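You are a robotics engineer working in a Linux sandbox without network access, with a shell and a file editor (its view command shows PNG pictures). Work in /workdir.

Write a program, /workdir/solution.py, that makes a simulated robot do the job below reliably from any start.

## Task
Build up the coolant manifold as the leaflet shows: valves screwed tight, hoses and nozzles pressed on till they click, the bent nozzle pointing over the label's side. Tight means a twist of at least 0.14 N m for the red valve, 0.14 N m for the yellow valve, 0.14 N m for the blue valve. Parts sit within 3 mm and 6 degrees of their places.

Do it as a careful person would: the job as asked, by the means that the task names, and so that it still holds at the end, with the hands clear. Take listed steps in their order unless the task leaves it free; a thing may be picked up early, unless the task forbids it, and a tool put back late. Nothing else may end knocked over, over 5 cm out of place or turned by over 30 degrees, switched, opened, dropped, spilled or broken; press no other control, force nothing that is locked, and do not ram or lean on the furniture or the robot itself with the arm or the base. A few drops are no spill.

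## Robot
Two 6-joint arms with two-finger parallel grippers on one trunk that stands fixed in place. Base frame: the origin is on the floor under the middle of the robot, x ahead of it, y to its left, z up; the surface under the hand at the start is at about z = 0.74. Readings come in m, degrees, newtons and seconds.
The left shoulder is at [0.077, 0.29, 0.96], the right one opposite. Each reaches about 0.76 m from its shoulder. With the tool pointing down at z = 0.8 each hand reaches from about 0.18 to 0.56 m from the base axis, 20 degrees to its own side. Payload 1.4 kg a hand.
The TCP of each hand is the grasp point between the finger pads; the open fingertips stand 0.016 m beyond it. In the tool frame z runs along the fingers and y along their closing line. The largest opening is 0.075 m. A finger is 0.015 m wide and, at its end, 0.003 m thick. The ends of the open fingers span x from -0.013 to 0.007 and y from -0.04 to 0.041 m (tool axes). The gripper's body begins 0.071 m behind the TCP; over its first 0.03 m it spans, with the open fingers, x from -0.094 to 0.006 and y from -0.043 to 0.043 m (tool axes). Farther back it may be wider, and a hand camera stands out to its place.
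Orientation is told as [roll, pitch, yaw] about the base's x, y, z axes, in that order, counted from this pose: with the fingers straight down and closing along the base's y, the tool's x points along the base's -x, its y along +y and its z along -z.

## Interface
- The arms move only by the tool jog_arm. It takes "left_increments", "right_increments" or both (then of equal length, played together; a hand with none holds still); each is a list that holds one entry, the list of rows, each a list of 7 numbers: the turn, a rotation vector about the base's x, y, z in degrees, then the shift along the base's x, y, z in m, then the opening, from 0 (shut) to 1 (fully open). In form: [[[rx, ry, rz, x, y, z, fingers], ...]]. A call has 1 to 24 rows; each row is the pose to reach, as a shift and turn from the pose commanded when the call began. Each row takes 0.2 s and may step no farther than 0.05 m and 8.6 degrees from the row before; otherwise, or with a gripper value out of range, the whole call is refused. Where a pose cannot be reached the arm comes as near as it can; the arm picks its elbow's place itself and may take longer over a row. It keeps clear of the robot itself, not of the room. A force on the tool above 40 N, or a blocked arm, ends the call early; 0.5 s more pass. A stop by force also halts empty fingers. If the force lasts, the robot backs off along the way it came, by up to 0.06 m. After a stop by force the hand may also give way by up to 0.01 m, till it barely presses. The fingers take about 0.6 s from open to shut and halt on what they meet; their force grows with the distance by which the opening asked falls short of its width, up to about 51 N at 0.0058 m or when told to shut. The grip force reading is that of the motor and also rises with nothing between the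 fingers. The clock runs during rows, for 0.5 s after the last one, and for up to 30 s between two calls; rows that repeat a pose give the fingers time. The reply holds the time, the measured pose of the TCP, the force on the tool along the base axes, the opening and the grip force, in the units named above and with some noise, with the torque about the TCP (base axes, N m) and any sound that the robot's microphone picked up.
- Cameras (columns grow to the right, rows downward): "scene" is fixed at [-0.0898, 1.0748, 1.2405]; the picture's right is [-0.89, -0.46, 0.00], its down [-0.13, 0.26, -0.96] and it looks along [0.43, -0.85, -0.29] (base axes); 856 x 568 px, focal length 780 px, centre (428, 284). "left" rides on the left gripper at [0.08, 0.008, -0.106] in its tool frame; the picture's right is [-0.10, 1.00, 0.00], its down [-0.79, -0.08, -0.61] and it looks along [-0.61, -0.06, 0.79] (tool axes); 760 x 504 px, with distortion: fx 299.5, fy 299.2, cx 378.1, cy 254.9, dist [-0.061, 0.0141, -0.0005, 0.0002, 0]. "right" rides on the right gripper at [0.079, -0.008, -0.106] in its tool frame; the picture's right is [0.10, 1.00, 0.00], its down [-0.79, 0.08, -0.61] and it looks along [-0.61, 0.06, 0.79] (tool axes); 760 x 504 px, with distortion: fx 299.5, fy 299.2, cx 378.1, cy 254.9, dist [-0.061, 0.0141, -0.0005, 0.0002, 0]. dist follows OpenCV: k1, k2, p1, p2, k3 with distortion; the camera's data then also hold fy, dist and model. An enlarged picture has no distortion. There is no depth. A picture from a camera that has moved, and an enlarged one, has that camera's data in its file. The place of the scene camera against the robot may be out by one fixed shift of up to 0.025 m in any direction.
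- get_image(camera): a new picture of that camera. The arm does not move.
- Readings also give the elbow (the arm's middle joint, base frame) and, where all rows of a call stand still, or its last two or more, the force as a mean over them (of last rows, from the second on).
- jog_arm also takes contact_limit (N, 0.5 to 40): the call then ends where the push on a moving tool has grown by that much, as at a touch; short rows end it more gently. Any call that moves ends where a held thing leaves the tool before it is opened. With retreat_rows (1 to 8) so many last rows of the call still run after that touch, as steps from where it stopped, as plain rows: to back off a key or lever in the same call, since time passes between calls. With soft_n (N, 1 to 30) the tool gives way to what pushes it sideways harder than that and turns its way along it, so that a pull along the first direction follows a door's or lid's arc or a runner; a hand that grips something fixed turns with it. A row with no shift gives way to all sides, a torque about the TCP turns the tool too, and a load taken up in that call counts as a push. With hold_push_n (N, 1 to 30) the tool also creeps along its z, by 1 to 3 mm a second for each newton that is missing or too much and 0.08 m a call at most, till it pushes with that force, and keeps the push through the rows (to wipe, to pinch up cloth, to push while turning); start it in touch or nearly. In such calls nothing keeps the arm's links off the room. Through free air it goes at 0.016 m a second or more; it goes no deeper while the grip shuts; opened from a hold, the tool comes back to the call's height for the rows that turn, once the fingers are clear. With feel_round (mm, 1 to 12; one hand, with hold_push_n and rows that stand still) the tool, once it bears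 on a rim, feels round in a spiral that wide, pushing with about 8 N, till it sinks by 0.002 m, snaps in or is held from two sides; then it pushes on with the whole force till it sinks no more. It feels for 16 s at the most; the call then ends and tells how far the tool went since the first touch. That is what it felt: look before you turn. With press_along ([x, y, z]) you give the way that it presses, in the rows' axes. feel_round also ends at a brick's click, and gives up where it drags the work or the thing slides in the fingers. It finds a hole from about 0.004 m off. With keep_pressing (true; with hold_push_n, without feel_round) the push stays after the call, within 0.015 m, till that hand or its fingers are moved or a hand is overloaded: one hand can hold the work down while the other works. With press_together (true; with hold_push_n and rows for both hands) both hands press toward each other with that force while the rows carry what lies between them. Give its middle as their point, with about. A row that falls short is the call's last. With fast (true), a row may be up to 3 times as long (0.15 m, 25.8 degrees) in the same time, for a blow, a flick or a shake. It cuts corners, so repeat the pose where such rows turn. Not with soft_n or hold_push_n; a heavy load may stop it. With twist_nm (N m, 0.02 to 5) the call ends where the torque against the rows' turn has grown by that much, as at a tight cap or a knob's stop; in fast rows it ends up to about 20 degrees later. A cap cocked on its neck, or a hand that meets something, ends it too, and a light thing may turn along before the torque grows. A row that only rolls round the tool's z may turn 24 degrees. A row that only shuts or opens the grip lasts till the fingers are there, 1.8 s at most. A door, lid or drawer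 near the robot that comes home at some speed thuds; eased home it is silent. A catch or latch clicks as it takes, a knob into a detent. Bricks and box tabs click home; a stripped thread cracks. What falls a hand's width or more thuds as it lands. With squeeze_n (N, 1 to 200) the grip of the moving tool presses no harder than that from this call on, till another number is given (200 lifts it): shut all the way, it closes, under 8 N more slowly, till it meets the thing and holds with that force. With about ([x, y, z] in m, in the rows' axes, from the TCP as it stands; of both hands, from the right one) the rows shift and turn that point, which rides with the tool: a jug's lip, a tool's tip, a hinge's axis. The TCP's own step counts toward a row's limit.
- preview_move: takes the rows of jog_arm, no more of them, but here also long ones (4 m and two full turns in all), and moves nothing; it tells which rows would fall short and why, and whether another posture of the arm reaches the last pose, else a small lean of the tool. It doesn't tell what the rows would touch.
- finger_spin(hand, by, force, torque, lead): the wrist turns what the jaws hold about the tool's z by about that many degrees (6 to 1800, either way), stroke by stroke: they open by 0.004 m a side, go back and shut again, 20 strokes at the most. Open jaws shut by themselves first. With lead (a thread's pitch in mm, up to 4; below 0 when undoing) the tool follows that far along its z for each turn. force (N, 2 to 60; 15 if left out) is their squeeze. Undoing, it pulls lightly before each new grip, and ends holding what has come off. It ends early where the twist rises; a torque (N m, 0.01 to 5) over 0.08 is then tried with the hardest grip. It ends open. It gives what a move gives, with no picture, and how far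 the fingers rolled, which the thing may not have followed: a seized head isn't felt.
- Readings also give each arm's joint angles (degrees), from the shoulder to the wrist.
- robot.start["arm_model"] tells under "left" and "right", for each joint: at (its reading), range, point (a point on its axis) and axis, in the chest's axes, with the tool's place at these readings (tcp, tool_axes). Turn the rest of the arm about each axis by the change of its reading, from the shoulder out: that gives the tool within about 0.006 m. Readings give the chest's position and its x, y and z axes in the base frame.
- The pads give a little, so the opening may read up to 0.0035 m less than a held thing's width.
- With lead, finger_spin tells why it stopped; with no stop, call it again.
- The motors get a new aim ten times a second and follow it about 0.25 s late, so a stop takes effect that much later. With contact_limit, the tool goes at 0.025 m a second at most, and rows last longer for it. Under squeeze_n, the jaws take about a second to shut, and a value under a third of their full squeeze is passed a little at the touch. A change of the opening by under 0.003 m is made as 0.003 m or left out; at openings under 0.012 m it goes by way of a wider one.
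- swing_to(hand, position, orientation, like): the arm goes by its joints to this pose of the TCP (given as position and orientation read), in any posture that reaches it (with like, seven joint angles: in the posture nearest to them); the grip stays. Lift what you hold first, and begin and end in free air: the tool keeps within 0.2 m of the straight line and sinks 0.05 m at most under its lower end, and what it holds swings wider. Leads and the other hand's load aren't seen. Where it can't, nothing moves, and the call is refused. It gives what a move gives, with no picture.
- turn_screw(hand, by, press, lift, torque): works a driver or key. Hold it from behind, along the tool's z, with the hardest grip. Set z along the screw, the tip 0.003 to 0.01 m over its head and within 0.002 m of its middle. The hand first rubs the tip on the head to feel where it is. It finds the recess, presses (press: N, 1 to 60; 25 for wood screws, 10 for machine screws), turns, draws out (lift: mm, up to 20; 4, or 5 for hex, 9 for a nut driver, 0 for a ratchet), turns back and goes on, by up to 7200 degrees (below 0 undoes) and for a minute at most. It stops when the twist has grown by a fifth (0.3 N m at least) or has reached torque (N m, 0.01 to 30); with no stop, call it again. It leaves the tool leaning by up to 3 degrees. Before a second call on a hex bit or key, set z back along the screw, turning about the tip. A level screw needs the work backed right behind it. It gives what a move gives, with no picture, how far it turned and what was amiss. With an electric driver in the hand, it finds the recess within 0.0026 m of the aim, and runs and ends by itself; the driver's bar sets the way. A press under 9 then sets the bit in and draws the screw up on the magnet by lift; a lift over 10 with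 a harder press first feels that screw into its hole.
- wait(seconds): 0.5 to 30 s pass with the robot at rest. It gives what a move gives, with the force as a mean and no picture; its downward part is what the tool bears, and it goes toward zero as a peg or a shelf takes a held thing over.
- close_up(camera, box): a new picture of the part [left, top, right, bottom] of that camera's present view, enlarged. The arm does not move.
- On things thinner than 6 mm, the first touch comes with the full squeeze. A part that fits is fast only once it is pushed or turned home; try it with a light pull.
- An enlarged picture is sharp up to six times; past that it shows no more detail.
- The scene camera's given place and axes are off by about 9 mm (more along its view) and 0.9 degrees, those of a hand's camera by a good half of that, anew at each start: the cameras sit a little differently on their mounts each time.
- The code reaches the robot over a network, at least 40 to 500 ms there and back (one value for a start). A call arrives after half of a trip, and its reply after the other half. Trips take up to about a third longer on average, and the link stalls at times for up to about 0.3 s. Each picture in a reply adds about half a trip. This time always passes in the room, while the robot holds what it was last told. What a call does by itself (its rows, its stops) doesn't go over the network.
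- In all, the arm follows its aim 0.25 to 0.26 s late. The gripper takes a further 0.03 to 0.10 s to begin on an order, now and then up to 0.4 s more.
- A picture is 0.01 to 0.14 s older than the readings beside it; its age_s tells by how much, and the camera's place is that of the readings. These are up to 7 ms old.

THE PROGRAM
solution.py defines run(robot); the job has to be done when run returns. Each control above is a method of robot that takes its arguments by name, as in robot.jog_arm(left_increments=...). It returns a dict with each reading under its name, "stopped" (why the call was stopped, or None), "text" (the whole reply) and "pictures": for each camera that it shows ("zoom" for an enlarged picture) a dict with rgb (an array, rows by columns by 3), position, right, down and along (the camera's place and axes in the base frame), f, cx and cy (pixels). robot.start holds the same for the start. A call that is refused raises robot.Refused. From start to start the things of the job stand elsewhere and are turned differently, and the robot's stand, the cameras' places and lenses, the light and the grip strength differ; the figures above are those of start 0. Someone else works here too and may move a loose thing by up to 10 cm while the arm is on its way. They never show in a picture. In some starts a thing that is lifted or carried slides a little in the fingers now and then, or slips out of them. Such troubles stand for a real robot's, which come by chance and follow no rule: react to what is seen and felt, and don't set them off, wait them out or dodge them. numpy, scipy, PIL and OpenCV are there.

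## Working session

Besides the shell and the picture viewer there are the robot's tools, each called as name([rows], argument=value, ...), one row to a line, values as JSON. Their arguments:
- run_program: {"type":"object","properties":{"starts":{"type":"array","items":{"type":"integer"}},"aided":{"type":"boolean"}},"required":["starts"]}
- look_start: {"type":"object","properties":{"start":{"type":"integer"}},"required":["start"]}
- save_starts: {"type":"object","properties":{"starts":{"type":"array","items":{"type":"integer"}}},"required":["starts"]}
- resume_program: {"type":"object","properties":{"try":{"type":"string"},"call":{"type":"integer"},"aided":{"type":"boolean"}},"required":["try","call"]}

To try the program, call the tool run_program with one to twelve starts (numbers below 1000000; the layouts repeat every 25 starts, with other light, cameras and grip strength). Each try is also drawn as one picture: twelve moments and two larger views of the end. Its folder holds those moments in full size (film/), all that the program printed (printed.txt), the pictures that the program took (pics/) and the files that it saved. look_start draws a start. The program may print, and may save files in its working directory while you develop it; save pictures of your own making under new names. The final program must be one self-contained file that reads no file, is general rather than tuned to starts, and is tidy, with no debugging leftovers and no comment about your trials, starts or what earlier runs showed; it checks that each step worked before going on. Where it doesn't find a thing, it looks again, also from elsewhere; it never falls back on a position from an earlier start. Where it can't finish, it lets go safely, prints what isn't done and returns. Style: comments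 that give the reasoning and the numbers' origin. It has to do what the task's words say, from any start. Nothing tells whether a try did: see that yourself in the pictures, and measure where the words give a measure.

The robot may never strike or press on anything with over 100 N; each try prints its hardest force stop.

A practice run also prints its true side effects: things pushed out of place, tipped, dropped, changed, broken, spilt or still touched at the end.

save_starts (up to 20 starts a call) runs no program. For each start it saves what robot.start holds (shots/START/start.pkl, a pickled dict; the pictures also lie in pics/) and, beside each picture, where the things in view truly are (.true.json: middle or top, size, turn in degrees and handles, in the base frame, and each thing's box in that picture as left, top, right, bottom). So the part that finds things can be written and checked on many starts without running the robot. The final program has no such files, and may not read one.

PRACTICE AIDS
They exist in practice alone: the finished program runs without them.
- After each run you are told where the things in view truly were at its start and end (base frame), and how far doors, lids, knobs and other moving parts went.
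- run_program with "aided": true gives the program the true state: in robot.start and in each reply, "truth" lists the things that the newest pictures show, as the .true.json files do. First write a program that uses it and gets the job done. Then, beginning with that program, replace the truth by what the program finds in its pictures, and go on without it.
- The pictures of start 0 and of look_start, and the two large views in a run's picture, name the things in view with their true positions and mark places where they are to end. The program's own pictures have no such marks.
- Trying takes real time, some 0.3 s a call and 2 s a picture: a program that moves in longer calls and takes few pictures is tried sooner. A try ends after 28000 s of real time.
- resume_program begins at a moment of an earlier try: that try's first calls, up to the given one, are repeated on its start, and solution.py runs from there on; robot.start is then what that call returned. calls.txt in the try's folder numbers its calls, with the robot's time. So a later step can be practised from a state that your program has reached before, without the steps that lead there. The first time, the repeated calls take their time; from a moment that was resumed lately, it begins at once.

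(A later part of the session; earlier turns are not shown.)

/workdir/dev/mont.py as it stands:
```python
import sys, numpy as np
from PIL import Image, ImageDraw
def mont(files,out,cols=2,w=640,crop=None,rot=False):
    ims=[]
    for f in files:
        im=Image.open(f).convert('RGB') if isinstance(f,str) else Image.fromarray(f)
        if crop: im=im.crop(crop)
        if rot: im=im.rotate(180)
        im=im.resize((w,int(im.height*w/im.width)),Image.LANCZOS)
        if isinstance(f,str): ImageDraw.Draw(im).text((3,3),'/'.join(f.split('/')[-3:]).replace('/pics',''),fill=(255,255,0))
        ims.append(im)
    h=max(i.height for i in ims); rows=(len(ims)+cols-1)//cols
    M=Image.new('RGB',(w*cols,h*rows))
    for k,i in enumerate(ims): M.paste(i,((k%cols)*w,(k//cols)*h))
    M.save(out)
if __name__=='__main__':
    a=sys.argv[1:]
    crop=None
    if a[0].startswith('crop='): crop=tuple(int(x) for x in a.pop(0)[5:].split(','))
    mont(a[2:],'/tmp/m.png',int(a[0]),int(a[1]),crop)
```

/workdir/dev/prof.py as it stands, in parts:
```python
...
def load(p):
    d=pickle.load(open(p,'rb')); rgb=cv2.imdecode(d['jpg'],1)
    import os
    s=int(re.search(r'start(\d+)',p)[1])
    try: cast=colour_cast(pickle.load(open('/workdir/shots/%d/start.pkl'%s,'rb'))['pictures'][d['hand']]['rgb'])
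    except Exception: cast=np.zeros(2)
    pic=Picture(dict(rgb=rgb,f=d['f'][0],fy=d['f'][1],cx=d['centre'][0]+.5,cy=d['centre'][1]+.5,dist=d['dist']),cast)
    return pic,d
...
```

```bash
cd /workdir/runs; cat /tmp/dry.txt | cut -c1-400; grep -n "jet" 044_start3/out.txt | head -5; awk '/next jet/{f=1} f' 044_start3/out.txt | head -150 | cut -c1-170
```

```text
L0 ok cpu 23 sim 1021 calls 478 lays 5 above 8 early [] risky [] trouble [] touch ['jet nozzle/put.go -0', 'jet nozzle/put.let_stand -1']
L1 ok cpu 20 sim 1013 calls 476 lays 5 above 8 early [] risky [] trouble [] touch ['bent nozzle/advance.press_from_above 2', 'bent nozzle/press_from_above.let_stand 1', 'jet nozzle/press_from_above.press 1', 'jet nozzle/put.go 1', 'jet nozzle/put.let_stand -1', 'red valve/stroke.sweep 1', 'red valve/stroke.sweep 2']
L2 ok cpu 23 sim 1002 calls 467 lays 4 above 9 early ['medium hose'] risky [('yellow valve', np.float64(14.8))] trouble [] touch ['bent nozzle/advance.press_from_above 1', 'bent nozzle/press_from_above.let_stand 1', 'bent nozzle/press_from_above.press 1', 'jet nozzle/press_from_above.press 1', 'jet nozzle/press_from_above.press 2', 'jet nozzle/put.go 0', 'jet nozzle/put.let_stand -1', 'yellow valv
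L3 ok cpu 28 sim 1049 calls 491 lays 5 above 9 early ['fan nozzle'] risky [('red valve', np.float64(12.8))] trouble [] touch ['bent nozzle/advance.press_from_above 0', 'bent nozzle/advance.press_from_above 2', 'bent nozzle/press_from_above.let_stand 0', 'jet nozzle/put.go 1', 'jet nozzle/put.let_stand 0']
L4 ok cpu 74 sim 1021 calls 477 lays 5 above 8 early [] risky [] trouble [] touch ['bent nozzle/advance.press_from_above 1', 'bent nozzle/press_from_above.let_stand 0', 'bent nozzle/press_from_above.let_stand 2', 'jet nozzle/press_from_above.press 0', 'jet nozzle/press_from_above.press 1', 'jet nozzle/put.go 1', 'jet nozzle/put.let_stand 0', 'red valve/stroke.sweep 1']
L5 ok cpu 28 sim 1043 calls 495 lays 6 above 8 early ['jet nozzle'] risky [('yellow valve', np.float64(18.8)), ('blue valve', np.float64(18.8))] trouble [] touch ['jet nozzle/press_from_above.press 2', 'jet nozzle/put.go -0', 'jet nozzle/put.let_stand -1']
L6 ok cpu 30 sim 1053 calls 498 lays 6 above 9 early ['bent nozzle'] risky [] trouble [] touch ['bent nozzle/advance.press_from_above 0', 'bent nozzle/advance.press_from_above 1', 'bent nozzle/advance.press_from_above 2', 'bent nozzle/press_from_above.let_stand 0', 'bent nozzle/press_from_above.let_stand 2', 'jet nozzle/put.go -0', 'jet nozzle/put.let_stand -1']
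L7 ok cpu 28 sim 1002 calls 480 lays 5 above 9 early ['jet nozzle'] risky [] trouble [] touch ['bent nozzle/advance.press_from_above 1', 'bent nozzle/press_from_above.let_stand 1', 'bent nozzle/press_from_above.let_stand 2', 'jet nozzle/press_from_above.press 2', 'jet nozzle/put.go 1', 'jet nozzle/put.let_stand 0']
L8 ok cpu 27 sim 1001 calls 469 lays 4 above 9 early ['fan nozzle'] risky [('blue valve', np.float64(19.4)), ('medium hose', np.float64(19.6)), ('bent nozzle', np.float64(14.6))] trouble [] touch ['bent nozzle/advance.press_from_above 1', 'bent nozzle/press_from_above.let_stand 1', 'bent nozzle/put.go 2', 'bent nozzle/put.let_stand 1', 'blue valve/advance.pick 2', 'jet nozzle/press_from_above.pres
L9 ok cpu 24 sim 983 calls 467 lays 4 above 9 early ['fan nozzle'] risky [('yellow valve', np.float64(13.9)), ('blue valve', np.float64(15.4))] trouble [] touch ['bent nozzle/advance.press_from_above 1', 'bent nozzle/press_from_above.let_stand 1', 'bent nozzle/press_from_above.press 1', 'blue valve/advance.pick -0', 'jet nozzle/press_from_above.press -1', 'jet nozzle/press_from_above.press 1', 'je
L10 ok cpu 29 sim 1087 calls 518 lays 7 above 9 early [] risky [('jet nozzle', np.float64(13.0))] trouble [] touch ['bent nozzle/pick.travel 1', 'bent nozzle/press_from_above.let_stand 1', 'jet nozzle/pick.travel 0', 'jet nozzle/press_from_above.press 1', 'jet nozzle/put.go -0', 'jet nozzle/put.let_stand -1']
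L11 ok cpu 23 sim 1002 calls 476 lays 5 above 8 early [] risky [] trouble [] touch ['jet nozzle/press_from_above.press 2', 'jet nozzle/put.go 1', 'jet nozzle/put.let_stand 0']
L12 ok cpu 34 sim 1024 calls 484 lays 6 above 8 early [] risky [('blue valve', np.float64(16.0))] trouble [] touch ['bent nozzle/pick.travel 1', 'jet nozzle/press_from_above.press 1', 'jet nozzle/put.go 1', 'jet nozzle/put.let_stand 0']
L13 ok cpu 31 sim 1090 calls 521 lays 8 above 8 early [] risky [] trouble [] touch ['jet nozzle/press_from_above.press 1', 'jet nozzle/put.go 0', 'jet nozzle/put.let_stand -0']
L14 ok cpu 26 sim 1036 calls 490 lays 6 above 8 early [] risky [('red valve', np.float64(15.7)), ('short hose', np.float64(16.5)), ('fan nozzle', np.float64(15.5))] trouble [] touch ['fan nozzle/pick.travel -1', 'jet nozzle/press_from_above.press 1', 'jet nozzle/put.go 1', 'jet nozzle/put.let_stand -1']
L15 ok cpu 26 sim 1015 calls 483 lays 5 above 9 early [] risky [] trouble [] touch ['bent nozzle/advance.press_from_above 1', 'bent nozzle/press_from_above.let_stand 1', 'jet nozzle/press_from_above.press 1', 'jet nozzle/put.go 2', 'jet nozzle/put.let_stand 1']
L16 ok cpu 41 sim 995 calls 473 lays 5 above 9 early [] risky [('red valve', np.float64(14.4))] trouble [] touch ['bent nozzle/advance.press_from_above 1', 'bent nozzle/press_from_above.let_stand 1', 'bent nozzle/press_from_above.let_stand 2', 'bent nozzle/press_from_above.press 2', 'jet nozzle/pick.travel 0', 'jet nozzle/press_from_above.press -0', 'jet nozzle/press_from_above.press 1', 'jet nozz
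L17 ok cpu 56 sim 1024 calls 483 lays 6 above 7 early [] risky [('blue valve', np.float64(12.7))] trouble [] touch ['jet nozzle/press_from_above.press 2', 'jet nozzle/put.go -0', 'jet nozzle/put.let_stand -1']
L18 ok cpu 29 sim 1001 calls 473 lays 5 above 8 early [] risky [('yellow valve', np.float64(16.4))] trouble [] touch ['bent nozzle/press_from_above.press 2', 'jet nozzle/put.go -0', 'jet nozzle/put.let_stand -1']
L19 the fan nozzle could not be fitted cpu 21 sim 863 calls 396 lays 5 above 4 early [] risky [] trouble ['no hand can get at the fan nozzle'] touch ['jet nozzle/press_from_above.press 1', 'jet nozzle/put.let_stand 1']
L20 ok cpu 25 sim 1001 calls 467 lays 4 above 8 early [] risky [('short hose', np.float64(13.3)), ('bent nozzle', np.float64(12.5))] trouble [] touch ['bent nozzle/press_from_above.press 2', 'bent nozzle/put.let_stand 1', 'jet nozzle/put.go 0', 'jet nozzle/put.let_stand -1']
L21 ok cpu 29 sim 1082 calls 510 lays 7 above 9 early [] risky [] trouble [] touch ['bent nozzle/press_from_above.let_stand 1', 'jet nozzle/press_from_above.press 1', 'jet nozzle/put.go -0', 'jet nozzle/put.let_stand -1', 'short hose/pick.travel 2', 'short hose/put.go 1']
L22 ok cpu 34 sim 1026 calls 483 lays 5 above 9 early [] risky [('blue valve', np.float64(18.1)), ('bent nozzle', np.float64(12.3))] trouble [] touch ['bent nozzle/advance.press_from_above 1', 'bent nozzle/press_from_above.let_stand 1', 'bent nozzle/press_from_above.let_stand 2', 'bent nozzle/press_from_above.press 2', 'jet nozzle/put.go 1', 'jet nozzle/put.let_stand 0']
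L23 ok cpu 21 sim 963 calls 448 lays 2 above 9 early [] risky [('yellow valve', np.float64(16.2)), ('short hose', np.float64(12.4))] trouble [] touch ['bent nozzle/advance.press_from_above 1', 'bent nozzle/press_from_above.let_stand 1', 'jet nozzle/put.go 1', 'jet nozzle/put.let_stand -1', 'yellow valve/advance.pick -0', 'yellow valve/advance.pick 1']
L24 ok cpu 22 sim 941 calls 444 lays 3 above 8 early [] risky [('red valve', np.float64(12.6))] trouble [] touch ['bent nozzle/advance.press_from_above 1', 'bent nozzle/press_from_above.let_stand 1', 'bent nozzle/press_from_above.press 1', 'jet nozzle/press_from_above.press 1', 'jet nozzle/put.go 0', 'jet nozzle/put.let_stand -1']
278:[486 942s] next jet nozzle None 3.8
279:[488 946s] sight jet nozzle True [0.78 0.9  1.  ] [ 3.9 -0.1 -0.8] tilt 104 z 746.7
280:[488 946s] pick jet nozzle right cost 5.5 gap 0.036 slant 17 lean 90 q [19. 65. 57. 36. -2. 47.]
285:[496 958s] lay jet nozzle [ 420.   -160.    748.34] heading 120 q [ 18.  35. 109.  26.  10.  76.]
287:[503 968s] next jet nozzle 3.2 0.7
[486 942s] next jet nozzle None 3.8
[488 946s] sight jet nozzle True [0.78 0.9  1.  ] [ 3.9 -0.1 -0.8] tilt 104 z 746.7
[488 946s] pick jet nozzle right cost 5.5 gap 0.036 slant 17 lean 90 q [19. 65. 57. 36. -2. 47.]
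[491 950s]   down [-0.1 -1.1 -0.1]  [ 2.9  1.  -1.6]
[492 952s]   down [-0.1 -0.8  1.1]  [ 2.9  1.1 -0.4]
[494 955s]   down [ 0.5 -1.4  1.4]  [-2.7 -0.6  0.6]
[495 956s]   shut 0.0194 0.022 [ 0.9 -0.6  2.4] [-2.3 -1.2  1.4]
[496 958s] lay jet nozzle [ 420.   -160.    748.34] heading 120 q [ 18.  35. 109.  26.  10.  76.]
[500 965s]   laid [1.3 0.6 2.9] [0.  0.7 0.3]
[503 968s] next jet nozzle 3.2 0.7
[506 976s] sight jet nozzle True [0.82 0.94 1.  ] [ 0.7  5.1 -1.8] tilt 103 z 748.4
[506 976s] pick jet nozzle right cost 4.5 gap 0.036 slant 0 lean 65 q [ 40.  49. 105.  28.  38. -88.]
[509 980s]   down [ 0.4 -1.4 -0.2]  [ 0.4 -1.   0.3]
[510 982s]   down [0.6 1.  0. ]  [0.3 0.4 1.5]
[512 984s]   down [-1.5 -0.2 -3.2]  [-0.4 -2.2  1.6]
[513 986s]   shut 0.0209 0.022 [-1.6  0.2 -3.7] [0.  0.3 2.4]
[515 988s] held jet nozzle 1.0 [ 1.3  0.   0.6  1.8  0.7 -0.1] gap 0.0209
[515 988s] put jet nozzle [0.26] [60.]
[518 996s]   at 24 [ 1.66  1.67 29.7 ] [-1.2 -1.2 -0.2] click
[519 996s] held jet nozzle 0.66 [ 0.4 -0.   0.   0.2  0.  -0. ] gap 0.0209
[519 996s]   seat 0.92 [ 5.5  6.6  0.2 -0.4  0.5 -0.1] [0.5 0.5 0.2]
[522 1000s]   at 16 [ 1.64  1.78 16.9 ] [-1.7 -2.5  0.4] click
[523 1000s] held jet nozzle 0.66 [-0.1  0.  -0.  -0.   0.   0. ] gap 0.0209
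[523 1000s]   seat 0.96 [1.1 1.6 0.2 0.3 0.2 0. ] [0.4 0.5 0.1]
[525 1004s]   at 14 [ 1.62  1.7  15.7 ] [-0.8 -2.7 -0.4] click
[527 1006s]   at 14 [ 1.46  2.25 14.44] [-1.4 -1.  -0.1] click
[528 1008s]   at 14 [ 1.15  1.44 13.38] [-0.4 -1.4 -0.7] click
[529 1009s]   at 8 [1.21 0.65 8.16] [-0.5 -1.6  2.6] click
[530 1010s]   at 3 [2.01 1.43 7.38] [-6.2 -5.6  7. ] click
[531 1011s]   at -1 [1.67 1.65 7.11] [-4.7 -5.3  6.9] click
[532 1013s]   nudged 2 [2.95 0.65 6.92] [-5.  -5.3  6.5] click
[533 1014s]   nudged 4 [ 2.6  -0.41  6.2 ] [-2.2 -1.5  5.4] click
[534 1014s]   seat 1.0 [ 1.2  0.3  0.1  1.9 -0.4  0.3] [0.4 0.4 0.1]
[534 1014s]   in? [0.67 0.03 5.9 ]
[536 1018s]   at 16 [-0.72 -0.45 16.77] [-2.4 -2.5 -0.4] click
[537 1018s] held jet nozzle 0.82 [ 0.3 -0.   0.   0.5  3.8  0.2] gap 0.0209
[537 1018s]   seat 0.99 [-0.   0.4  0.2 -0.6 -0.6 -0.4] [0.4 0.4 0.1]
[539 1021s]   at 14 [ 0.86  1.26 14.02] [-1.9 -1.   0.3] click
[541 1023s]   at 14 [ 0.43 -0.07 11.94] [-1.5 -1.6  0.6] click
[542 1024s]   at 8 [ 0.27  0.73 10.81] [-1.1 -1.   0.8] click
[543 1026s]   at 3 [2.46 2.73 8.6 ] [-0.4  0.   1.1] click
[544 1027s]   at -1 [3.23 3.48 7.2 ] [-1.4 -0.9  2.2] click
[545 1029s]   nudged 2 [2.88 3.35 7.26] [ 0.3 -0.8  4. ] click
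[546 1030s]   nudged 4 [2.86 3.23 6.92] [-0.5  0.   3.4] click
[547 1030s]   seat 0.99 [-2.2  0.5  0.   0.1  0.4  0.3] [0.4 0.4 0.1]
[547 1030s]   in? [2.79 2.79 6.63]
[549 1033s]   at 16 [-0.03  0.4  15.61] [ 0.6  1.1 -0.5] click
[550 1033s] held jet nozzle 0.67 [ 0.8 -0.   0.  -1.7  0.  -0. ] gap 0.0209
[550 1033s]   seat 1.0 [ 2.1  1.6  0.1  0.2 -0.4 -0.1] [0.4 0.4 0.1]
[550 1033s]   at 14 [-0.26  0.72 13.94] [ 0.6  1.1 -0.5] click
[551 1035s]   at 8 [-0.33  0.73  9.62] [-1.5 -0.2  1. ] click
[552 1037s]   at 3 [-1.61  1.48  7.86] [-1.7 -2.3  1.4] click
[553 1038s]   at -1 [-0.1   0.34  5.39] [-3.2 -3.1  2.4] click
[554 1039s]   nudged 2 [-0.67  1.51  5.6 ] [-0.3  0.   2.7] click
[555 1041s]   nudged 4 [-0.64  1.31  5.11] [-0.9 -0.2  3.4] click
[556 1041s]   seat 0.97 [-2.5  0.2  0.6 -0.5  1.2 -0.1] [0.4 0.4 0.1]
[556 1041s]   in? [-0.18  0.08  5.23]
[560 1046s]   at 16 [-1.14 -0.94 16.59] [ 1.3  1.2 -0.9] click
[561 1046s] held jet nozzle 0.62 [ 0.6 -0.   0.   1.2  0.  -0. ] gap 0.0209
[561 1046s]   seat 0.99 [ 0.7  0.5  0.3  0.1 -1.5  0. ] [0.4 0.4 0.1]
[563 1050s]   at 14 [ 0.93  0.31 15.46] [-1.9 -1.9 -0.6] click
[564 1051s]   at 8 [0.58 1.65 9.4 ] [-2.6 -0.7 -0.4] click
[565 1052s]   at 3 [1.31 2.78 9.79] [-6.9 -7.2  8.2] click
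[566 1054s]   at -1 [2.47 1.76 9.7 ] [-7.5 -5.3  8.2] click
[567 1055s]   nudged 2 [1.27 2.86 9.89] [-4.3 -5.2  7.7] click
[568 1057s]   nudged 4 [2.29 1.68 9.5 ] [-5.  -5.2  6.9] click
[569 1057s]   seat 0.99 [-1.4  1.   0.6  0.3  1.2 -0.3] [0.4 0.4 0.1]
[569 1057s]   in? [1.99 0.48 9.78]
[573 1062s]   at 16 [-1.14 -0.89 17.71] [ 1.3  0.4 -1.8] click
[574 1062s] held jet nozzle 0.89 [-0.5 -0.  -0.   0.5  5.5 -0.5] gap 0.0209
[574 1062s]   seat 0.97 [ 0.2 -0.1  0.1  0.1 -1.3  0.2] [0.4 0.4 0.1]
[576 1065s]   at 14 [ 0.16 -0.42 14.  ] [-0.5  0.8 -0.3] click
[577 1067s]   at 8 [ 0.84  0.15 10.67] [-1.6 -2.2  0.8] click
[578 1068s]   at 3 [0.7  1.37 9.62] [-1.1 -2.5  1.9] click
[579 1069s]   at -1 [2.04 3.52 7.33] [-2.1 -1.8  3.3] click
[580 1071s]   nudged 2 [2.74 3.91 6.31] [-2.8 -3.1  6.7] click
[581 1072s]   nudged 4 [2.62 3.97 6.19] [-2.5 -1.9  6.8] click
[582 1072s]   seat 1.0 [-1.6  0.3  0.5 -0.3  1.3  0. ] [0.4 0.4 0.1]
[582 1072s]   in? [2.96 2.69 6.15]
[586 1078s]   at 16 [ 0.98 -0.44 17.24] [-2.4 -1.1 -0.9] click
[587 1078s] held jet nozzle 0.88 [-0.4 -0.  -0.1 -0.1  4.1 -0.1] gap 0.0209
[587 1078s]   seat 1.0 [ 0.8  0.3  0.3 -1.2 -0.2 -0.1] [0.4 0.4 0.1]
[589 1081s]   at 14 [-0.94 -1.84 12.96] [1.5 1.6 0.4] click
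[591 1084s]   at 14 [-0.92 -0.96 12.83] [ 1.4  1.9 -0.8] click
[593 1086s]   at 14 [-0.78 -1.   12.95] [ 1.1  1.1 -0.6] click
[594 1088s]   at 8 [ 0.51  2.48 10.48] [-0.3 -1.   0.8] click
[595 1089s]   at 3 [ 2.25  1.34 10.01] [ 0.3 -0.4  2.4] click
[596 1090s]   at -1 [3.82 2.85 8.46] [0.7 1.1 2.5] click
[597 1092s]   nudged 2 [2.88 2.88 7.08] [ 0.  -0.9  2.6] click
[598 1093s]   nudged 4 [2.86 2.58 6.85] [0.7 1.1 2.4] click
[599 1093s]   seat 1.0 [-1.6 -0.7  0.6  0.5 -0.3 -0.3] [0.4 0.4 0.1]
[599 1093s]   in? [2.38 2.91 7.19]
[601 1096s] TROUBLE the jet nozzle does not go onto its seat
[601 1096s] lay jet nozzle [ 360.   -160.    750.73] heading -75 q [  4.  46. 112.  33. -36.  75.]
[605 1106s]   laid [ 0.7 -0.3  1.9] [0.5 1.2 0.6]
[608 1110s] next jet nozzle 3.2 0.7
[610 1111s] sight jet nozzle True [0.79 0.99 1.  ] [ 2.7 -3.6 -4.2] tilt 104 z 748.3
[610 1111s] pick jet nozzle right cost 3.7 gap 0.036 slant 0 lean 65 q [  2.  45. 116.  27. -38.  78.]
[611 1113s]   down [-0.7 -0.7 -0.9]  [ 0.3 -0.2  0.2]
[612 1115s]   down [ 0.3 -0.1  0.9]  [1.  0.4 0.2]
[613 1116s]   down [-0.6 -0.3 -0.7]  [ 0.7 -0.3  1. ]
[614 1118s]   shut 0.0212 0.022 [-0.5 -0.2 -0.8] [-0.3  1.1  0.3]
[616 1120s] held jet nozzle 1.0 [ 0.2 -0.  -0.4 -0.4  0.8 -0.1] gap 0.0212
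[616 1120s] put jet nozzle [0.06] [60.]
[619 1128s]   at 24 [ 0.58 -0.11 25.41] [-1.5 -1.6  0. ] click
[620 1128s] held jet nozzle 0.65 [ 0.3 -0.   0.   0.2  0.  -0. ] gap 0.0212
[620 1128s]   seat 0.93 [ 5.7  7.3  0.4 -0.   0.3  0.2] [0.5 0.6 0.2]
[623 1132s]   at 16 [ 0.82  1.58 16.58] [-0.7 -0.2  0.8] click
[624 1132s] held jet nozzle 0.72 [ 0.3 -0.   0.   0.1  0.  -0. ] gap 0.0212
[624 1132s]   seat 0.99 [1.6 1.6 0.3 0.3 0.3 0.2] [0.4 0.4 0.1]
[626 1135s]   at 14 [-1.65 -0.33 11.44] [-0.3  0.2  1.2] click
[628 1138s]   at 14 [-0.58 -0.24 12.08] [-0.7 -0.5  1.2] click
[629 1139s]   at 8 [0.15 0.42 9.27] [-1.  -0.7  0.7] click
[630 1141s]   at 3 [1.74 1.25 8.19] [-0.2  0.   1.9] click
[631 1142s]   at -1 [1.22 2.7  7.96] [-1.9 -2.7  4.1] click
[632 1144s]   nudged 2 [3.34 0.6  8.12] [-5.5 -5.7  8.4] click
[633 1145s]   nudged 4 [ 2.61 -0.21  5.7 ] [-0.7 -0.9  4.3] click
[634 1145s]   seat 0.99 [ 0.  -0.2  0.3  1.5 -0.7 -0.3] [0.4 0.5 0.1]
[634 1145s]   in? [1.08 0.46 6.04]
[638 1151s]   at 16 [-0.86  0.34 17.82] [-0.1  0.  -1.6] click
[639 1151s] held jet nozzle 0.87 [0.4 0.  0.4 0.5 4.6 0.2] gap 0.0212
[639 1151s]   seat 0.99 [-0.1  0.4  0.3 -0.5 -0.4 -0.1] [0.4 0.5 0.1]
[641 1154s]   at 14 [ 0.39 -0.48 14.1 ] [-0.4 -0.1 -0.9] click
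[642 1155s]   at 8 [-0.29 -0.51 12.8 ] [ 1.6  1.4 -1.1] click
[643 1156s]   at 3 [ 2.06  1.47 10.1 ] [0.2 0.1 2.3] click
[644 1158s]   at -1 [3.14 3.62 8.33] [-0.3 -0.1  2.8] click
[645 1159s]   nudged 2 [2.89 3.07 7.3 ] [ 0.7 -0.5  2.6] click
[646 1161s]   nudged 4 [2.05 3.79 6.68] [1.1 0.1 1.1] click
[647 1161s]   seat 0.96 [-0.8  1.5 -0.4 -0.8  0.9 -0.2] [0.4 0.4 0.1]
[647 1161s]   in? [2.83 2.91 6.86]
[651 1166s]   at 16 [-0.76 -0.62 14.23] [-0.3  0.3 -1.4] click
[652 1166s] held jet nozzle 0.84 [ 0.7  0.   0.2 -0.1  3.8  0. ] gap 0.0212
[652 1166s]   seat 0.96 [ 0.5 -0.1  0.2  1.2 -0.7  0.4] [0.4 0.5 0.1]
[654 1169s]   at 14 [ 0.94 -0.42 15.43] [ 1.   1.8 -1.2] click
[655 1171s]   at 8 [ 0.11  0.65 10.85] [-0.9 -1.1  1.3] click
[656 1172s]   at 3 [0.62 1.58 9.31] [-0.8 -1.1  1.7] click
[657 1174s]   at -1 [2.4  2.82 6.85] [-1.5 -2.2  2.8] click
[658 1175s]   nudged 2 [2.45 3.35 6.62] [-1.5 -0.7  3.4] click
[659 1176s]   nudged 4 [2.21 3.54 6.33] [-0.4  1.   4.2] click
[660 1176s]   seat 0.96 [-1.1  1.4 -0.3 -0.4  0.7 -0.1] [0.4 0.5 0.1]
[660 1176s]   in? [2.61 2.88 6.44]
[664 1182s]   at 16 [ 1.16  0.02 17.4 ] [-2.4 -2.2  0.9] click
[665 1182s] held jet nozzle 0.87 [-0.5  0.   0.1 -0.   4.2  0.2] gap 0.0212
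[665 1182s]   seat 0.97 [-1.2 -0.9 -0.2  0.2 -1.1 -0.1] [0.4 0.4 0.1]
[667 1186s]   at 14 [ 1.11  1.68 12.67] [-2.2 -2.8  0.8] click
[668 1187s]   at 14 [ 1.27  1.66 12.47] [-1.7 -2.2  0.7] click
[668 1187s]   at 14 [ 1.27  1.66 12.47] [-1.7 -2.2  0.7] click
[669 1188s]   at 8 [ 2.16  2.22 10.02] [ 0.1 -0.5  1.1] click
[670 1190s]   at 3 [2.42 3.11 9.78] [0.4 0.5 1. ] click
[671 1191s]   at -1 [2.71 3.65 8.47] [ 0.8 -0.9  0.8] click
```

```bash
cd /workdir/runs/044_start3; rm -f /tmp/m.png; python3 ../../dev/mont.py 3 620 v515_held.jpg v523_held.jpg v523_seat.jpg v534_seat.jpg v537_held.jpg v547_seat.jpg v556_seat.jpg v569_seat.jpg v582_seat.jpg
```

```text
(no output)
```

View /tmp/m.png

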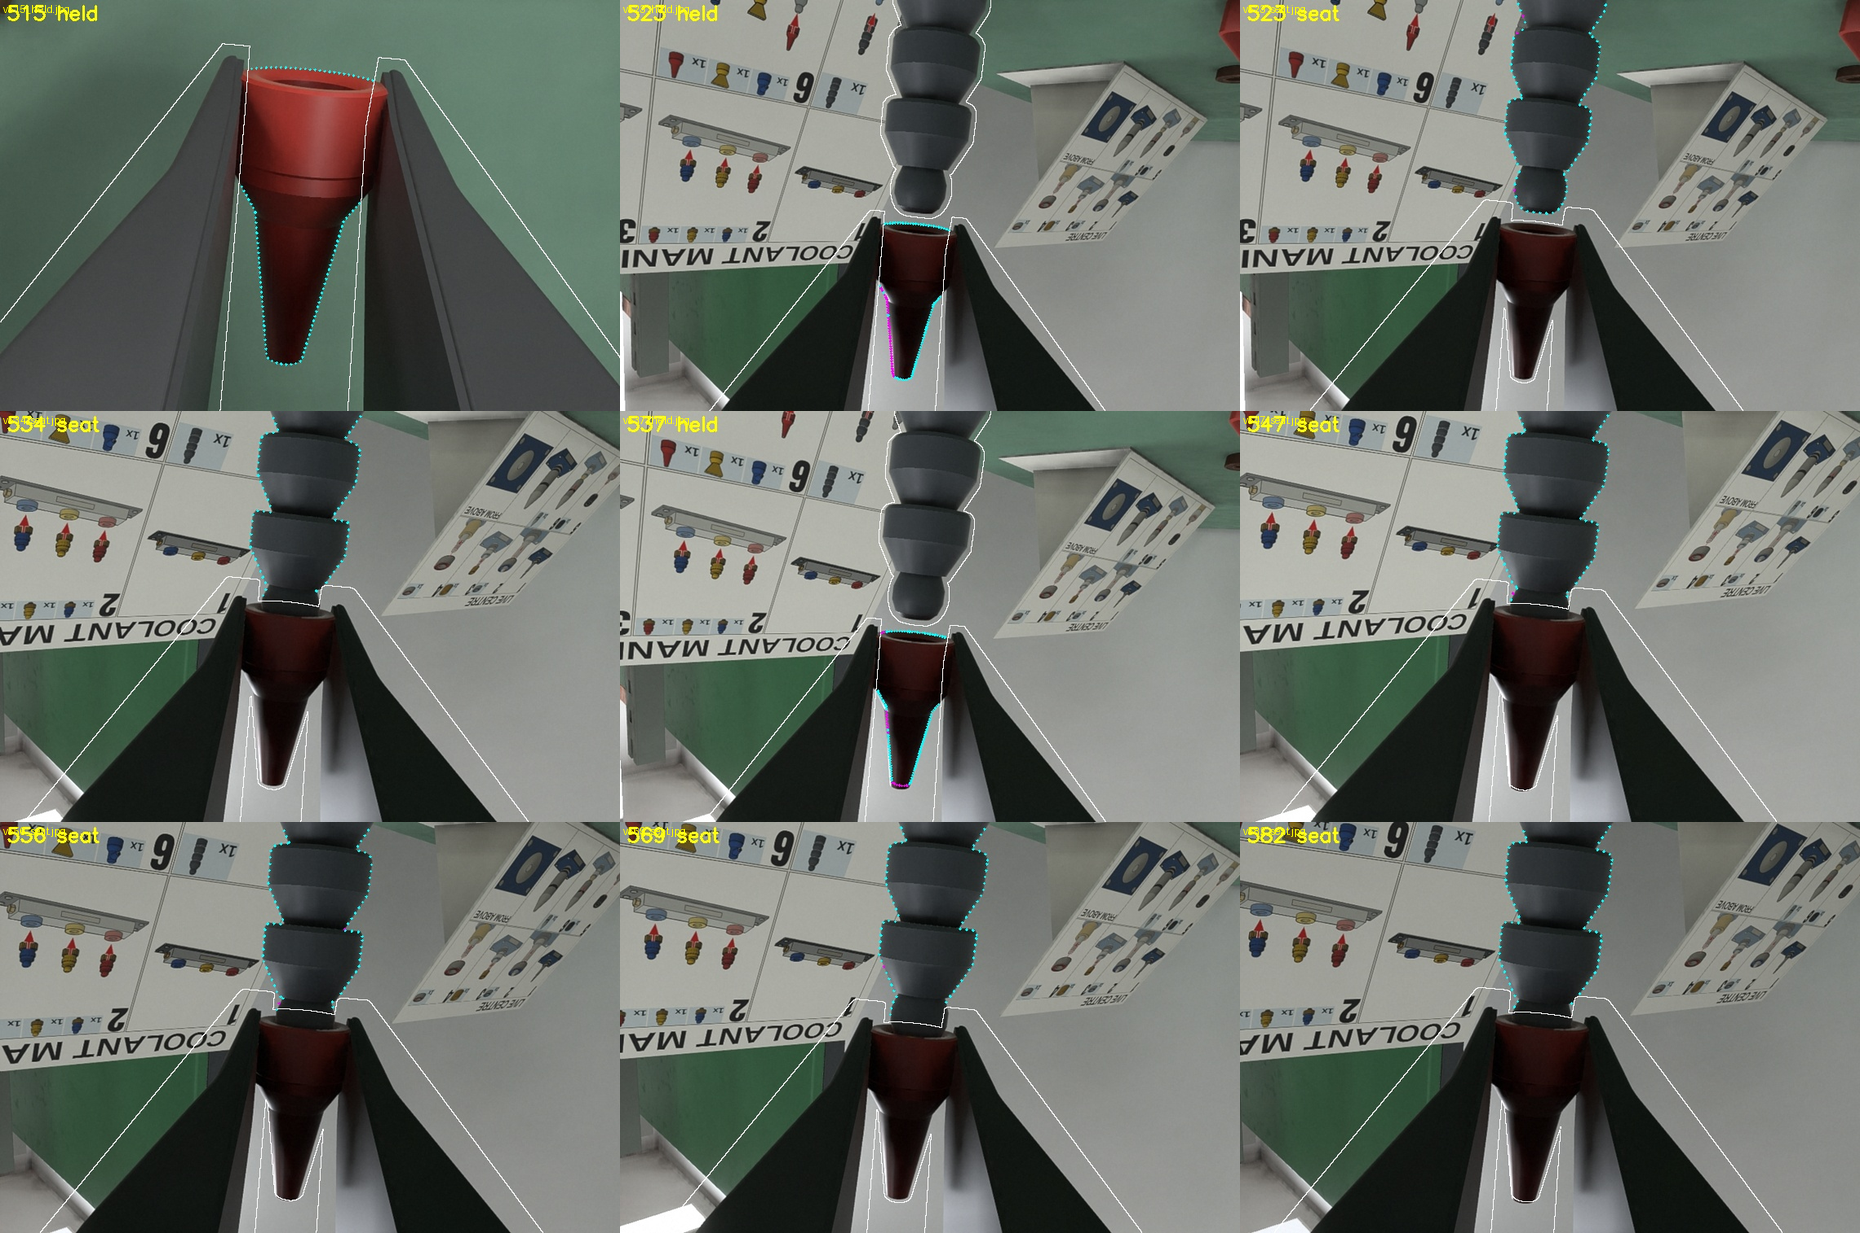

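```bash
cd /workdir/runs; for s in 0 5 11; do echo == $s; awk '/next jet/{f=1} f' 044_start$s/out.txt | grep -E "put |in\?|held|nudged 4|TROUBLE" | head -42 | cut -c1-120; done; echo; awk '/put long/{f=1} f' 044_start3/out.txt | head -50 | cut -c1-150
```

```text
== 0
[485 1060s] held jet nozzle 0.97 [ 0.5  0.  -1.3  0.3  3.2  0.2] gap 0.0209
[485 1060s] put jet nozzle [0.33] [30.]
[490 1069s] held jet nozzle 0.84 [ 0.4 -0.   0.   0.2  0.  -0. ] gap 0.0209
[493 1073s] held jet nozzle 0.89 [ 0.3 -0.   0.   0.1  0.  -0. ] gap 0.0209
[499 1084s]   nudged 4 [-1.94  2.41  6.01] [-1.2  0.3  4.6] click
[500 1084s]   in? [-0.32 -0.66  6.76]
[507 1094s] held jet nozzle 0.83 [-0.3 -0.   0.2  0.  -0.3 -0.3] gap 0.0209
[513 1105s]   nudged 4 [1.41 0.37 5.99] [-4.5 -4.7  7.8] click
[514 1105s]   in? [ 0.53 -0.05  6.35]
[520 1114s] held jet nozzle 0.82 [ 0.3 -0.   0.1  0.1  0.3 -0.4] gap 0.0209
[529 1129s]   nudged 4 [-1.29  1.4   5.3 ] [-2.  -1.3  4.6] click
[530 1129s]   in? [0.28 0.14 6.72]
[536 1138s] held jet nozzle 0.85 [ 0.1 -0.   0.  -0.1  0.  -0. ] gap 0.0209
[546 1155s]   nudged 4 [-1.04  0.61  5.61] [-1.   0.   3.7] click
[547 1155s]   in? [-0.   -0.26  6.72]
[554 1165s] held jet nozzle 0.81 [ 0.1 -0.   0.3  0.1  0.  -0.3] gap 0.0209
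[563 1180s]   nudged 4 [-0.41  0.24  5.51] [0.  0.6 3.5] click
[564 1180s]   in? [-0.    0.25  6.92]
[568 1186s] held jet nozzle 0.8 [ 0.1  0.  -0.   0.1 -0.   0. ] gap 0.0207
[578 1203s]   nudged 4 [0.24 0.01 5.54] [-2.1 -2.1  4.5] click
[579 1203s]   in? [ 0.06 -0.31  6.74]
[582 1209s] TROUBLE the jet nozzle does not go onto its seat
[599 1239s] held jet nozzle 1.0 [ 0.4  0.  -1.6  1.1  3.5  0.4] gap 0.021
[599 1239s] put jet nozzle [0.27] [40.]
[602 1246s] held jet nozzle 0.89 [ 0.2 -0.   0.   0.2  0.  -0. ] gap 0.021
[606 1252s] held jet nozzle 0.91 [ 0.1 -0.   0.  -0.   0.  -0. ] gap 0.021
[613 1264s]   nudged 4 [-0.04 -0.48  6.31] [-0.7 -1.1  3.6] click
[614 1264s]   in? [ 0.14 -0.85  6.62]
[620 1273s] held jet nozzle 0.87 [-0.1 -0.   0.4  0.  -0.4 -0.6] gap 0.0209
[633 1294s]   nudged 4 [0.17 2.2  8.62] [-3.3 -3.6  7.7] click
[634 1294s]   in? [ 0.06  1.66 10.03]
[641 1305s] held jet nozzle 0.88 [0.5 0.  0.1 0.1 1.2 0.8] gap 0.0209
[649 1318s]   nudged 4 [0.5  2.27 8.81] [-3.8 -5.6  7.6] click
[650 1318s]   in? [ 0.32  1.23 10.49]
[656 1328s] held jet nozzle 0.81 [0.5 0.  0.2 0.  1.1 0.5] gap 0.0209
[668 1348s]   nudged 4 [-0.13 -0.16  5.38] [-1.6 -1.3  5.5] click
[669 1348s]   in? [-0.12 -0.69  7.07]
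[673 1354s] held jet nozzle 0.89 [-0.  -0.   0.3  0.  -0.3 -0.3] gap 0.0209
[682 1368s]   nudged 4 [-1.04  1.33  5.21] [-2.  -3.2  5.3] click
[683 1368s]   in? [-0.03 -0.27  6.49]
[691 1380s] held jet nozzle 0.88 [ 0. -0.  0.  0.  0. -0.] gap 0.0209
[698 1393s]   nudged 4 [-0.31 -0.11  5.59] [-0.4 -0.2  3.3] click
== 5
[530 1074s] held jet nozzle 1.0 [0.7 0.  0.2 1.5 0.2 0.2] gap 0.021
[530 1074s] put jet nozzle [0.31] [40.]
[534 1082s] held jet nozzle 0.91 [ 0.2  0.  -0.   0.1  0.   0. ] gap 0.021
[538 1087s] held jet nozzle 0.86 [ 0.1 -0.   0.   0.   0.  -0. ] gap 0.021
[547 1101s]   nudged 4 [ 1.61 -0.78  6.56] [-2.2 -0.5  3.4] click
[548 1101s]   in? [ 0.73 -0.15  6.82]
[553 1107s] held jet nozzle 0.87 [ 0.2 -0.   0.1  0.   1.1 -0.4] gap 0.021
[562 1121s]   nudged 4 [1.26 1.43 7.67] [-0.8  1.2  4.9] click
[563 1121s]   in? [1.15 0.41 7.07]
[568 1127s] held jet nozzle 0.86 [ 0.3 -0.   0.   0.2  2.4 -0.2] gap 0.021
[579 1144s]   nudged 4 [1.98 3.05 7.06] [-0.2 -0.8  3.7] click
[580 1144s]   in? [1.89 1.61 6.88]
[584 1149s] held jet nozzle 0.81 [ 0.6 -0.   0.  -0.2  0.  -0. ] gap 0.021
[593 1162s]   nudged 4 [ 0.8  -0.36  6.66] [-1.4 -1.9  4.3] click
[594 1162s]   in? [ 0.01 -0.3   6.44]
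[597 1166s] held jet nozzle 0.81 [-0.3 -0.  -0.2  0.1  0.9 -0.4] gap 0.021
[604 1177s]   nudged 4 [1.51 0.55 7.02] [-1.4 -0.8  3.9] click
[605 1177s]   in? [1.21 0.31 6.86]
[609 1182s] held jet nozzle 0.81 [ 0.5 -0.   0.1  0.2  2.8 -0.3] gap 0.021
[616 1193s]   nudged 4 [2.15 2.21 7.16] [-0.9 -0.8  3.4] click
[617 1193s]   in? [1.99 1.46 6.78]
[619 1196s] TROUBLE the jet nozzle does not go onto its seat
[636 1224s] held jet nozzle 1.0 [ 0.4 -0.   0.1 -0.5  1.3  0.1] gap 0.021
[636 1224s] put jet nozzle [0.27] [30.]
[639 1231s] held jet nozzle 0.85 [ 0.1 -0.   0.   0.1  0.  -0. ] gap 0.021
[642 1234s] held jet nozzle 0.9 [ 0.1 -0.   0.  -0.   0.  -0. ] gap 0.021
[651 1248s]   nudged 4 [3.09 0.84 9.43] [-4.9 -3.6  6.8] click
[652 1248s]   in? [2.25 1.44 9.98]
[657 1254s] held jet nozzle 0.85 [ 0.1  0.  -0.1 -0.   2.8 -0.1] gap 0.021
[664 1266s]   nudged 4 [0.36 1.45 7.13] [-0.7 -0.8  3.3] click
[665 1266s]   in? [1.49 0.04 6.82]
[670 1272s] held jet nozzle 0.86 [-1.   0.   0.2 -0.1  1.5 -0.6] gap 0.021
[677 1283s]   nudged 4 [ 2.99 -0.19  7.07] [-1.5 -0.7  4. ] click
[678 1283s]   in? [1.14 0.29 6.78]
[680 1285s] held jet nozzle 0.85 [-0.3 -0.  -0.1 -0.1  1.2 -0.4] gap 0.021
[687 1296s]   nudged 4 [1.68 1.24 7.03] [-0.7  0.5  4. ] click
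[688 1296s]   in? [1.08 0.19 6.47]
[693 1302s] held jet nozzle 0.89 [-0.2 -0.   0.3 -0.   1.2 -0.2] gap 0.021
[699 1312s]   nudged 4 [0.45 2.3  6.78] [-0.1 -0.2  4.2] click
[700 1312s]   in? [0.98 0.2  6.54]
[702 1314s] held jet nozzle 0.86 [ 0.2 -0.  -0.1  0.   0.9 -0.5] gap 0.0207
[709 1325s]   nudged 4 [ 2.53 -0.13  7.24] [-0.9 -0.6  4.5] click
== 11
[516 938s] held jet nozzle 0.94 [-1.2 -0.  -0.9  1.   1.3  0.2] gap 0.0209
[516 938s] put jet nozzle [0.21] [40.]
[520 950s] held jet nozzle 0.79 [-0.3 -0.   0.   0.2 -0.  -0. ] gap 0.0209
[522 951s] held jet nozzle 0.76 [-0.3  0.  -0.  -0.1 -0.   0. ] gap 0.0209
[529 961s]   nudged 4 [0.05 2.09 6.13] [-2.2 -1.4  5.2] click
[530 961s]   in? [0.88 0.45 6.12]
[533 964s] held jet nozzle 0.75 [ 0.5  0.  -0.  -0.4  0.   0. ] gap 0.0209
[542 976s]   nudged 4 [ 1.56 -0.97  7.64] [-7.6 -5.2  6.3] click
[543 976s]   in? [0.55 0.35 7.8 ]
[548 981s] held jet nozzle 0.73 [ 0.8 -0.   0.  -0.4  0.  -0. ] gap 0.0209
[555 991s]   nudged 4 [0.1  1.37 5.9 ] [-5.1 -3.9  5.9] click
[556 991s]   in? [0.37 0.29 5.25]
[559 994s] held jet nozzle 0.74 [ 2.2 -0.   0.3  0.2 -0.2 -0.3] gap 0.0207
[566 1003s]   nudged 4 [ 0.27 -0.8   5.46] [-6.5 -4.4  5.6] click
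[567 1003s]   in? [ 0.03 -0.48  5.52]
[572 1009s] held jet nozzle 0.93 [ 3.8  0.   0.2  0.3 -0.6 -0.4] gap 0.0207
[579 1018s]   nudged 4 [-0.04 -1.15  7.58] [-6.1 -3.2  5.4] click
[580 1018s]   in? [-0.41 -0.72  7.32]
[585 1024s] held jet nozzle 0.83 [ 0.5 -0.   0.2  0.2 -0.6 -0.3] gap 0.0207
[592 1033s]   nudged 4 [ 2.78  2.05 10.41] [-2.1 -1.   4.5] click
[593 1033s]   in? [2.66 0.77 9.65]
[595 1036s] TROUBLE the jet nozzle does not go onto its seat
[612 1062s] held jet nozzle 1.0 [ 0.3  0.  -0.6  0.   0.5  0. ] gap 0.0212
[612 1062s] put jet nozzle [0.14] [30.]
[616 1069s] held jet nozzle 0.65 [ 0.5 -0.   0.   0.3  0.  -0. ] gap 0.0212
[620 1074s] held jet nozzle 0.61 [ 0.3  0.   0.  -0.   0.  -0. ] gap 0.0212
[626 1082s]   nudged 4 [ 1.96 -1.69  6.08] [-1.5 -0.9  3.8] click
[627 1082s]   in? [ 0.5  -0.51  6.44]
[629 1083s] held jet nozzle 0.82 [ 1.6  0.   0.4  0.7  3.7 -0.4] gap 0.0212
[640 1098s]   nudged 4 [2.83 2.61 8.1 ] [ 0.4 -0.1  4.4] click
[641 1098s]   in? [3.06 1.72 7.36]
[646 1104s] held jet nozzle 0.81 [-0.1  0.   0.1 -0.2  3.2 -0.2] gap 0.0212
[655 1116s]   nudged 4 [2.8  2.46 8.01] [-1.   0.2  3.9] click
[656 1116s]   in? [3.31 1.45 7.22]
[661 1121s] held jet nozzle 0.9 [-0.6  0.   0.2  0.1  4.2 -0.3] gap 0.0212
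[668 1131s]   nudged 4 [3.81 3.18 8.55] [-0.7 -0.2  2.9] click
[669 1131s]   in? [3.59 2.09 7.76]
[673 1135s] held jet nozzle 0.78 [ 0.4  0.  -0.1 -0.3  3.   0.1] gap 0.0212
[679 1144s]   nudged 4 [2.93 3.02 7.76] [ 0.4 -0.2  4.5] click
[680 1144s]   in? [3.3  1.87 7.34]
[685 1149s] held jet nozzle 0.77 [ 1.   0.  -0.3 -0.   2.8 -0.2] gap 0.0212
[692 1159s]   nudged 4 [3.45 1.72 7.8 ] [-0.3 -1.6  4.2] click

[367 752s] put long hose [0.19] [60.]
[370 758s]   at 24 [ 1.56  1.72 26.02] [-2.9 -3.  -1.2] 
[371 758s] held long hose 0.98 [0.  0.  0.  0.1 0.  0. ] gap 0.0212
[371 758s]   seat 0.95 [ 1.5  7.3  3.   1.5 -0.1 -0.3] [0.6 0.6 0.6]
[374 763s]   at 16 [ 0.44  0.7  16.42] [-1.6 -1.9  0.6] 
[375 763s] held long hose 0.95 [-0.1 -0.  -0.  -0.   0.  -0. ] gap 0.0212
[375 763s]   seat 0.89 [ 0.3  5.7  3.1 -0.2  0.5 -0.2] [0.5 0.5 0.6]
[376 765s]   at 14 [ 0.34  0.55 13.88] [-2.6 -2.4 -0.2] 
[377 766s]   at 8 [ 0.34 -0.18  7.32] [-3.2 -3.  -0.6] 
[378 767s]   at 3 [ 0.46 -0.27  6.79] [-3.1 -2.6  0.7] 
[379 769s]   at -1 [0.51 0.07 6.12] [-6.2 -5.3  3.7] 
[380 770s]   nudged 2 [ 0.25 -0.71  0.74] [-0.9 -2.   7.4] click
[381 770s]   seat 0.81 [-0.8  2.1  0.   0.1  0.2  0.6] [0.5 0.4 0.5]
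[381 770s]   in? [ 0.18 -0.88  0.15]
[383 773s] above long hose left 5.0 -20.0 -130.0 90.0
[387 784s]   seat 0.93 [ 3.6 17.8  4.8 -0.   0.  -0.8] [0.3 0.3 0.5]
[387 784s] gauge [0.91 0.87] [-0.7  0.3  1.7] [-0.  -0.   0.5] tilt 0.1 turn 59.3
[391 789s]   seat 0.93 [-0.7  1.2 -2.3  0.2  0.1 -0.9] [0.3 0.2 0.5]
[391 789s] gauge [0.97 0.9 ] [-0.5  0.3  0.7] [-0.   0.   0.1] tilt 0.1 turn 59.3
[395 795s]   shut 0.0209 turn 0.0 [-0.71  0.57  0.86]
[396 797s]   pressed 18 [-0.42 -0.44 -1.2 ] [-1.6 -0.1  8.4]  0.0209
[397 799s]   pressed 22 [-0.05  0.04 -0.97] [-0.3 -0.9  9.7]  0.0209
[398 801s]   pressed 26 [ 0.2   0.27 -1.25] [ 1.3 -0.2  8.6]  0.0209
[399 803s]   pressed 30 [ 0.2   0.27 -1.25] [ 0.7 -1.1  8.8]  0.0209
[400 805s]   pulled 0.6 [  0.    0.3 -11.1]  0.0209
[403 809s] next short hose 10.6 0.4
[406 817s] sight short hose True [0.77 0.91 1.  ] [ 4.2 -0.1 -1.7] tilt 90 z 748.6
[406 817s] pick short hose right cost 11.3 gap 0.036 slant 12 lean 75 q [-13.  30. 130.   4. -11. 107.]
[407 819s]   down [0.  0.5 0.9]  [-0.3  0.1  0.2]
[408 821s]   down [ 0.2 -0.5 -0.4]  [-0.1  0.3  1.5]
[410 824s]   down [ 2.3 -0.6 -0.2]  [0.4 0.5 1.1]
[411 825s]   shut 0.0209 0.022 [ 2.4 -0.7 -0.3] [ 0.7 -0.8  2.3]
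[413 827s] held short hose 0.97 [-0.6 -0.   0.7 -0.9  1.4 -0.1] gap 0.0209
[413 827s] put short hose [0.13] [30.]
[416 835s]   at 24 [ 1.27  0.21 25.14] [-0.3 -0.9  0.9] click
[417 835s] held short hose 0.9 [ 0.  -0.   0.   0.2  0.  -0. ] gap 0.0209
[417 835s]   seat 0.92 [ 0.8 13.   0.2  1.3  1.1 -2. ] [0.2 0.2 0.1]
[418 837s]   at 16 [ 0.15 -0.15 15.83] [-0.9 -0.2  0.6] click
[419 837s] held short hose 0.88 [-0.  -0.   0.  -0.1  0.  -0. ] gap 0.0209
[419 837s]   seat 0.94 [ 0.7  2.   0.1  0.4  0.2 -0.1] [0.2 0.1 0.1]
[421 840s]   at 14 [-0.52  0.34 13.32] [-1.1 -1.1  1.7] click
[422 842s]   at 8 [-0.09 -0.27  7.04] [-1.1 -1.1  1.8] click
[423 843s]   at 3 [0.02 0.67 4.62] [-0.5 -1.3  1. ] click
[424 844s]   at -1 [0.7  0.59 1.  ] [-2.8 -2.6  2.5] click
[425 844s]   seat 0.9 [ 1.7 -0.4  1.1 -0.1  0.5  0.1] [0.2 0.1 0.1]
[425 844s]   in? [0.77 0.06 0.87]
[427 847s] above short hose right 25.0 40.0 15.0 70.0
[430 853s]   seat 0.92 [ 3.5 10.2  1.8 -0.1 -0.7 -1. ] [0.4 0.4 0.7]
[430 853s] gauge [0.94 0.89] [-0.5 -0.3  2.5] [-0.1  0.1  2. ] tilt 0.9 turn 29.5
[434 858s]   seat 0.93 [-2.6  3.8  1.8  0.1  0.5 -0.2] [0.3 0.3 0.5]
```

```bash
cd /workdir; ls start0/pics; python3 -c "
import json
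d=json.load(open('shots/0/pics/000_scene.true.json')) if __import__('os').path.exists('shots/0/pics/000_scene.true.json') else None
print(json.dumps(d)[:2500])"; ls shots/0 shots/0/pics
```

```text
000_left.json
000_left.png
000_right.json
000_right.png
000_scene.json
000_scene.png
{"time_s": 0.0, "things": [{"name": "red valve", "centre": [0.535, 0.257, 0.753], "size": [0.028, 0.028, 0.061], "yaw": -179.0, "tilt": 97, "foot_top_z": [0.73, 0.776], "box": [280, 373, 310, 403]}, {"name": "long jointed hose", "centre": [0.586, -0.301, 0.798], "size": [0.022, 0.022, 0.092], "yaw": -105.0, "tilt": 0, "foot_top_z": [0.752, 0.844], "box": [428, 234, 440, 279]}, {"name": "jet nozzle", "centre": [0.587, 0.022, 0.748], "size": [0.022, 0.022, 0.045], "yaw": -7.0, "tilt": 104, "foot_top_z": [0.73, 0.767], "box": [338, 322, 365, 337]}, {"name": "yellow valve", "centre": [0.597, 0.369, 0.753], "size": [0.028, 0.028, 0.061], "yaw": -52.0, "tilt": 97, "foot_top_z": [0.733, 0.773], "box": [183, 403, 228, 428]}, {"name": "short jointed hose", "centre": [0.407, -0.34, 0.751], "size": [0.022, 0.022, 0.06], "yaw": -60.0, "tilt": 90, "foot_top_z": [0.74, 0.762], "box": [515, 274, 529, 291]}, {"name": "fan nozzle", "centre": [0.288, -0.251, 0.749], "size": [0.032, 0.022, 0.043], "yaw": -90.0, "tilt": 104, "foot_top_z": [0.733, 0.765], "box": [555, 297, 578, 315]}, {"name": "blue valve", "centre": [0.565, 0.169, 0.753], "size": [0.028, 0.028, 0.061], "yaw": 63.0, "tilt": 97, "foot_top_z": [0.73, 0.776], "box": [299, 349, 322, 375]}, {"name": "medium jointed hose", "centre": [0.43, -0.017, 0.751], "size": [0.022, 0.022, 0.076], "yaw": -55.0, "tilt": 90, "foot_top_z": [0.74, 0.762], "box": [435, 325, 454, 351]}, {"name": "bent nozzle", "centre": [0.586, -0.052, 0.749], "size": [0.022, 0.033, 0.038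], "yaw": 165.0, "tilt": 100, "foot_top_z": [0.731, 0.766], "box": [364, 307, 382, 326]}, {"name": "valve block", "centre": [0.47, 0.33, 0.748], "size": [0.17, 0.044, 0.016], "yaw": -90.0, "tilt": 0, "foot_top_z": [0.74, 0.756], "box": [247, 389, 351, 463]}, {"name": "hose board", "centre": [0.602, -0.243, 0.751], "size": [0.18, 0.06, 0.023], "yaw": -105.0, "tilt": 0, "foot_top_z": [0.74, 0.763], "box": [372, 274, 455, 305]}]}
shots/0:
pics
start.pkl

shots/0/pics:
000_left.json
000_left.png
000_left.true.json
000_right.json
000_right.png
000_right.true.json
000_scene.json
000_scene.png
000_scene.true.json
```

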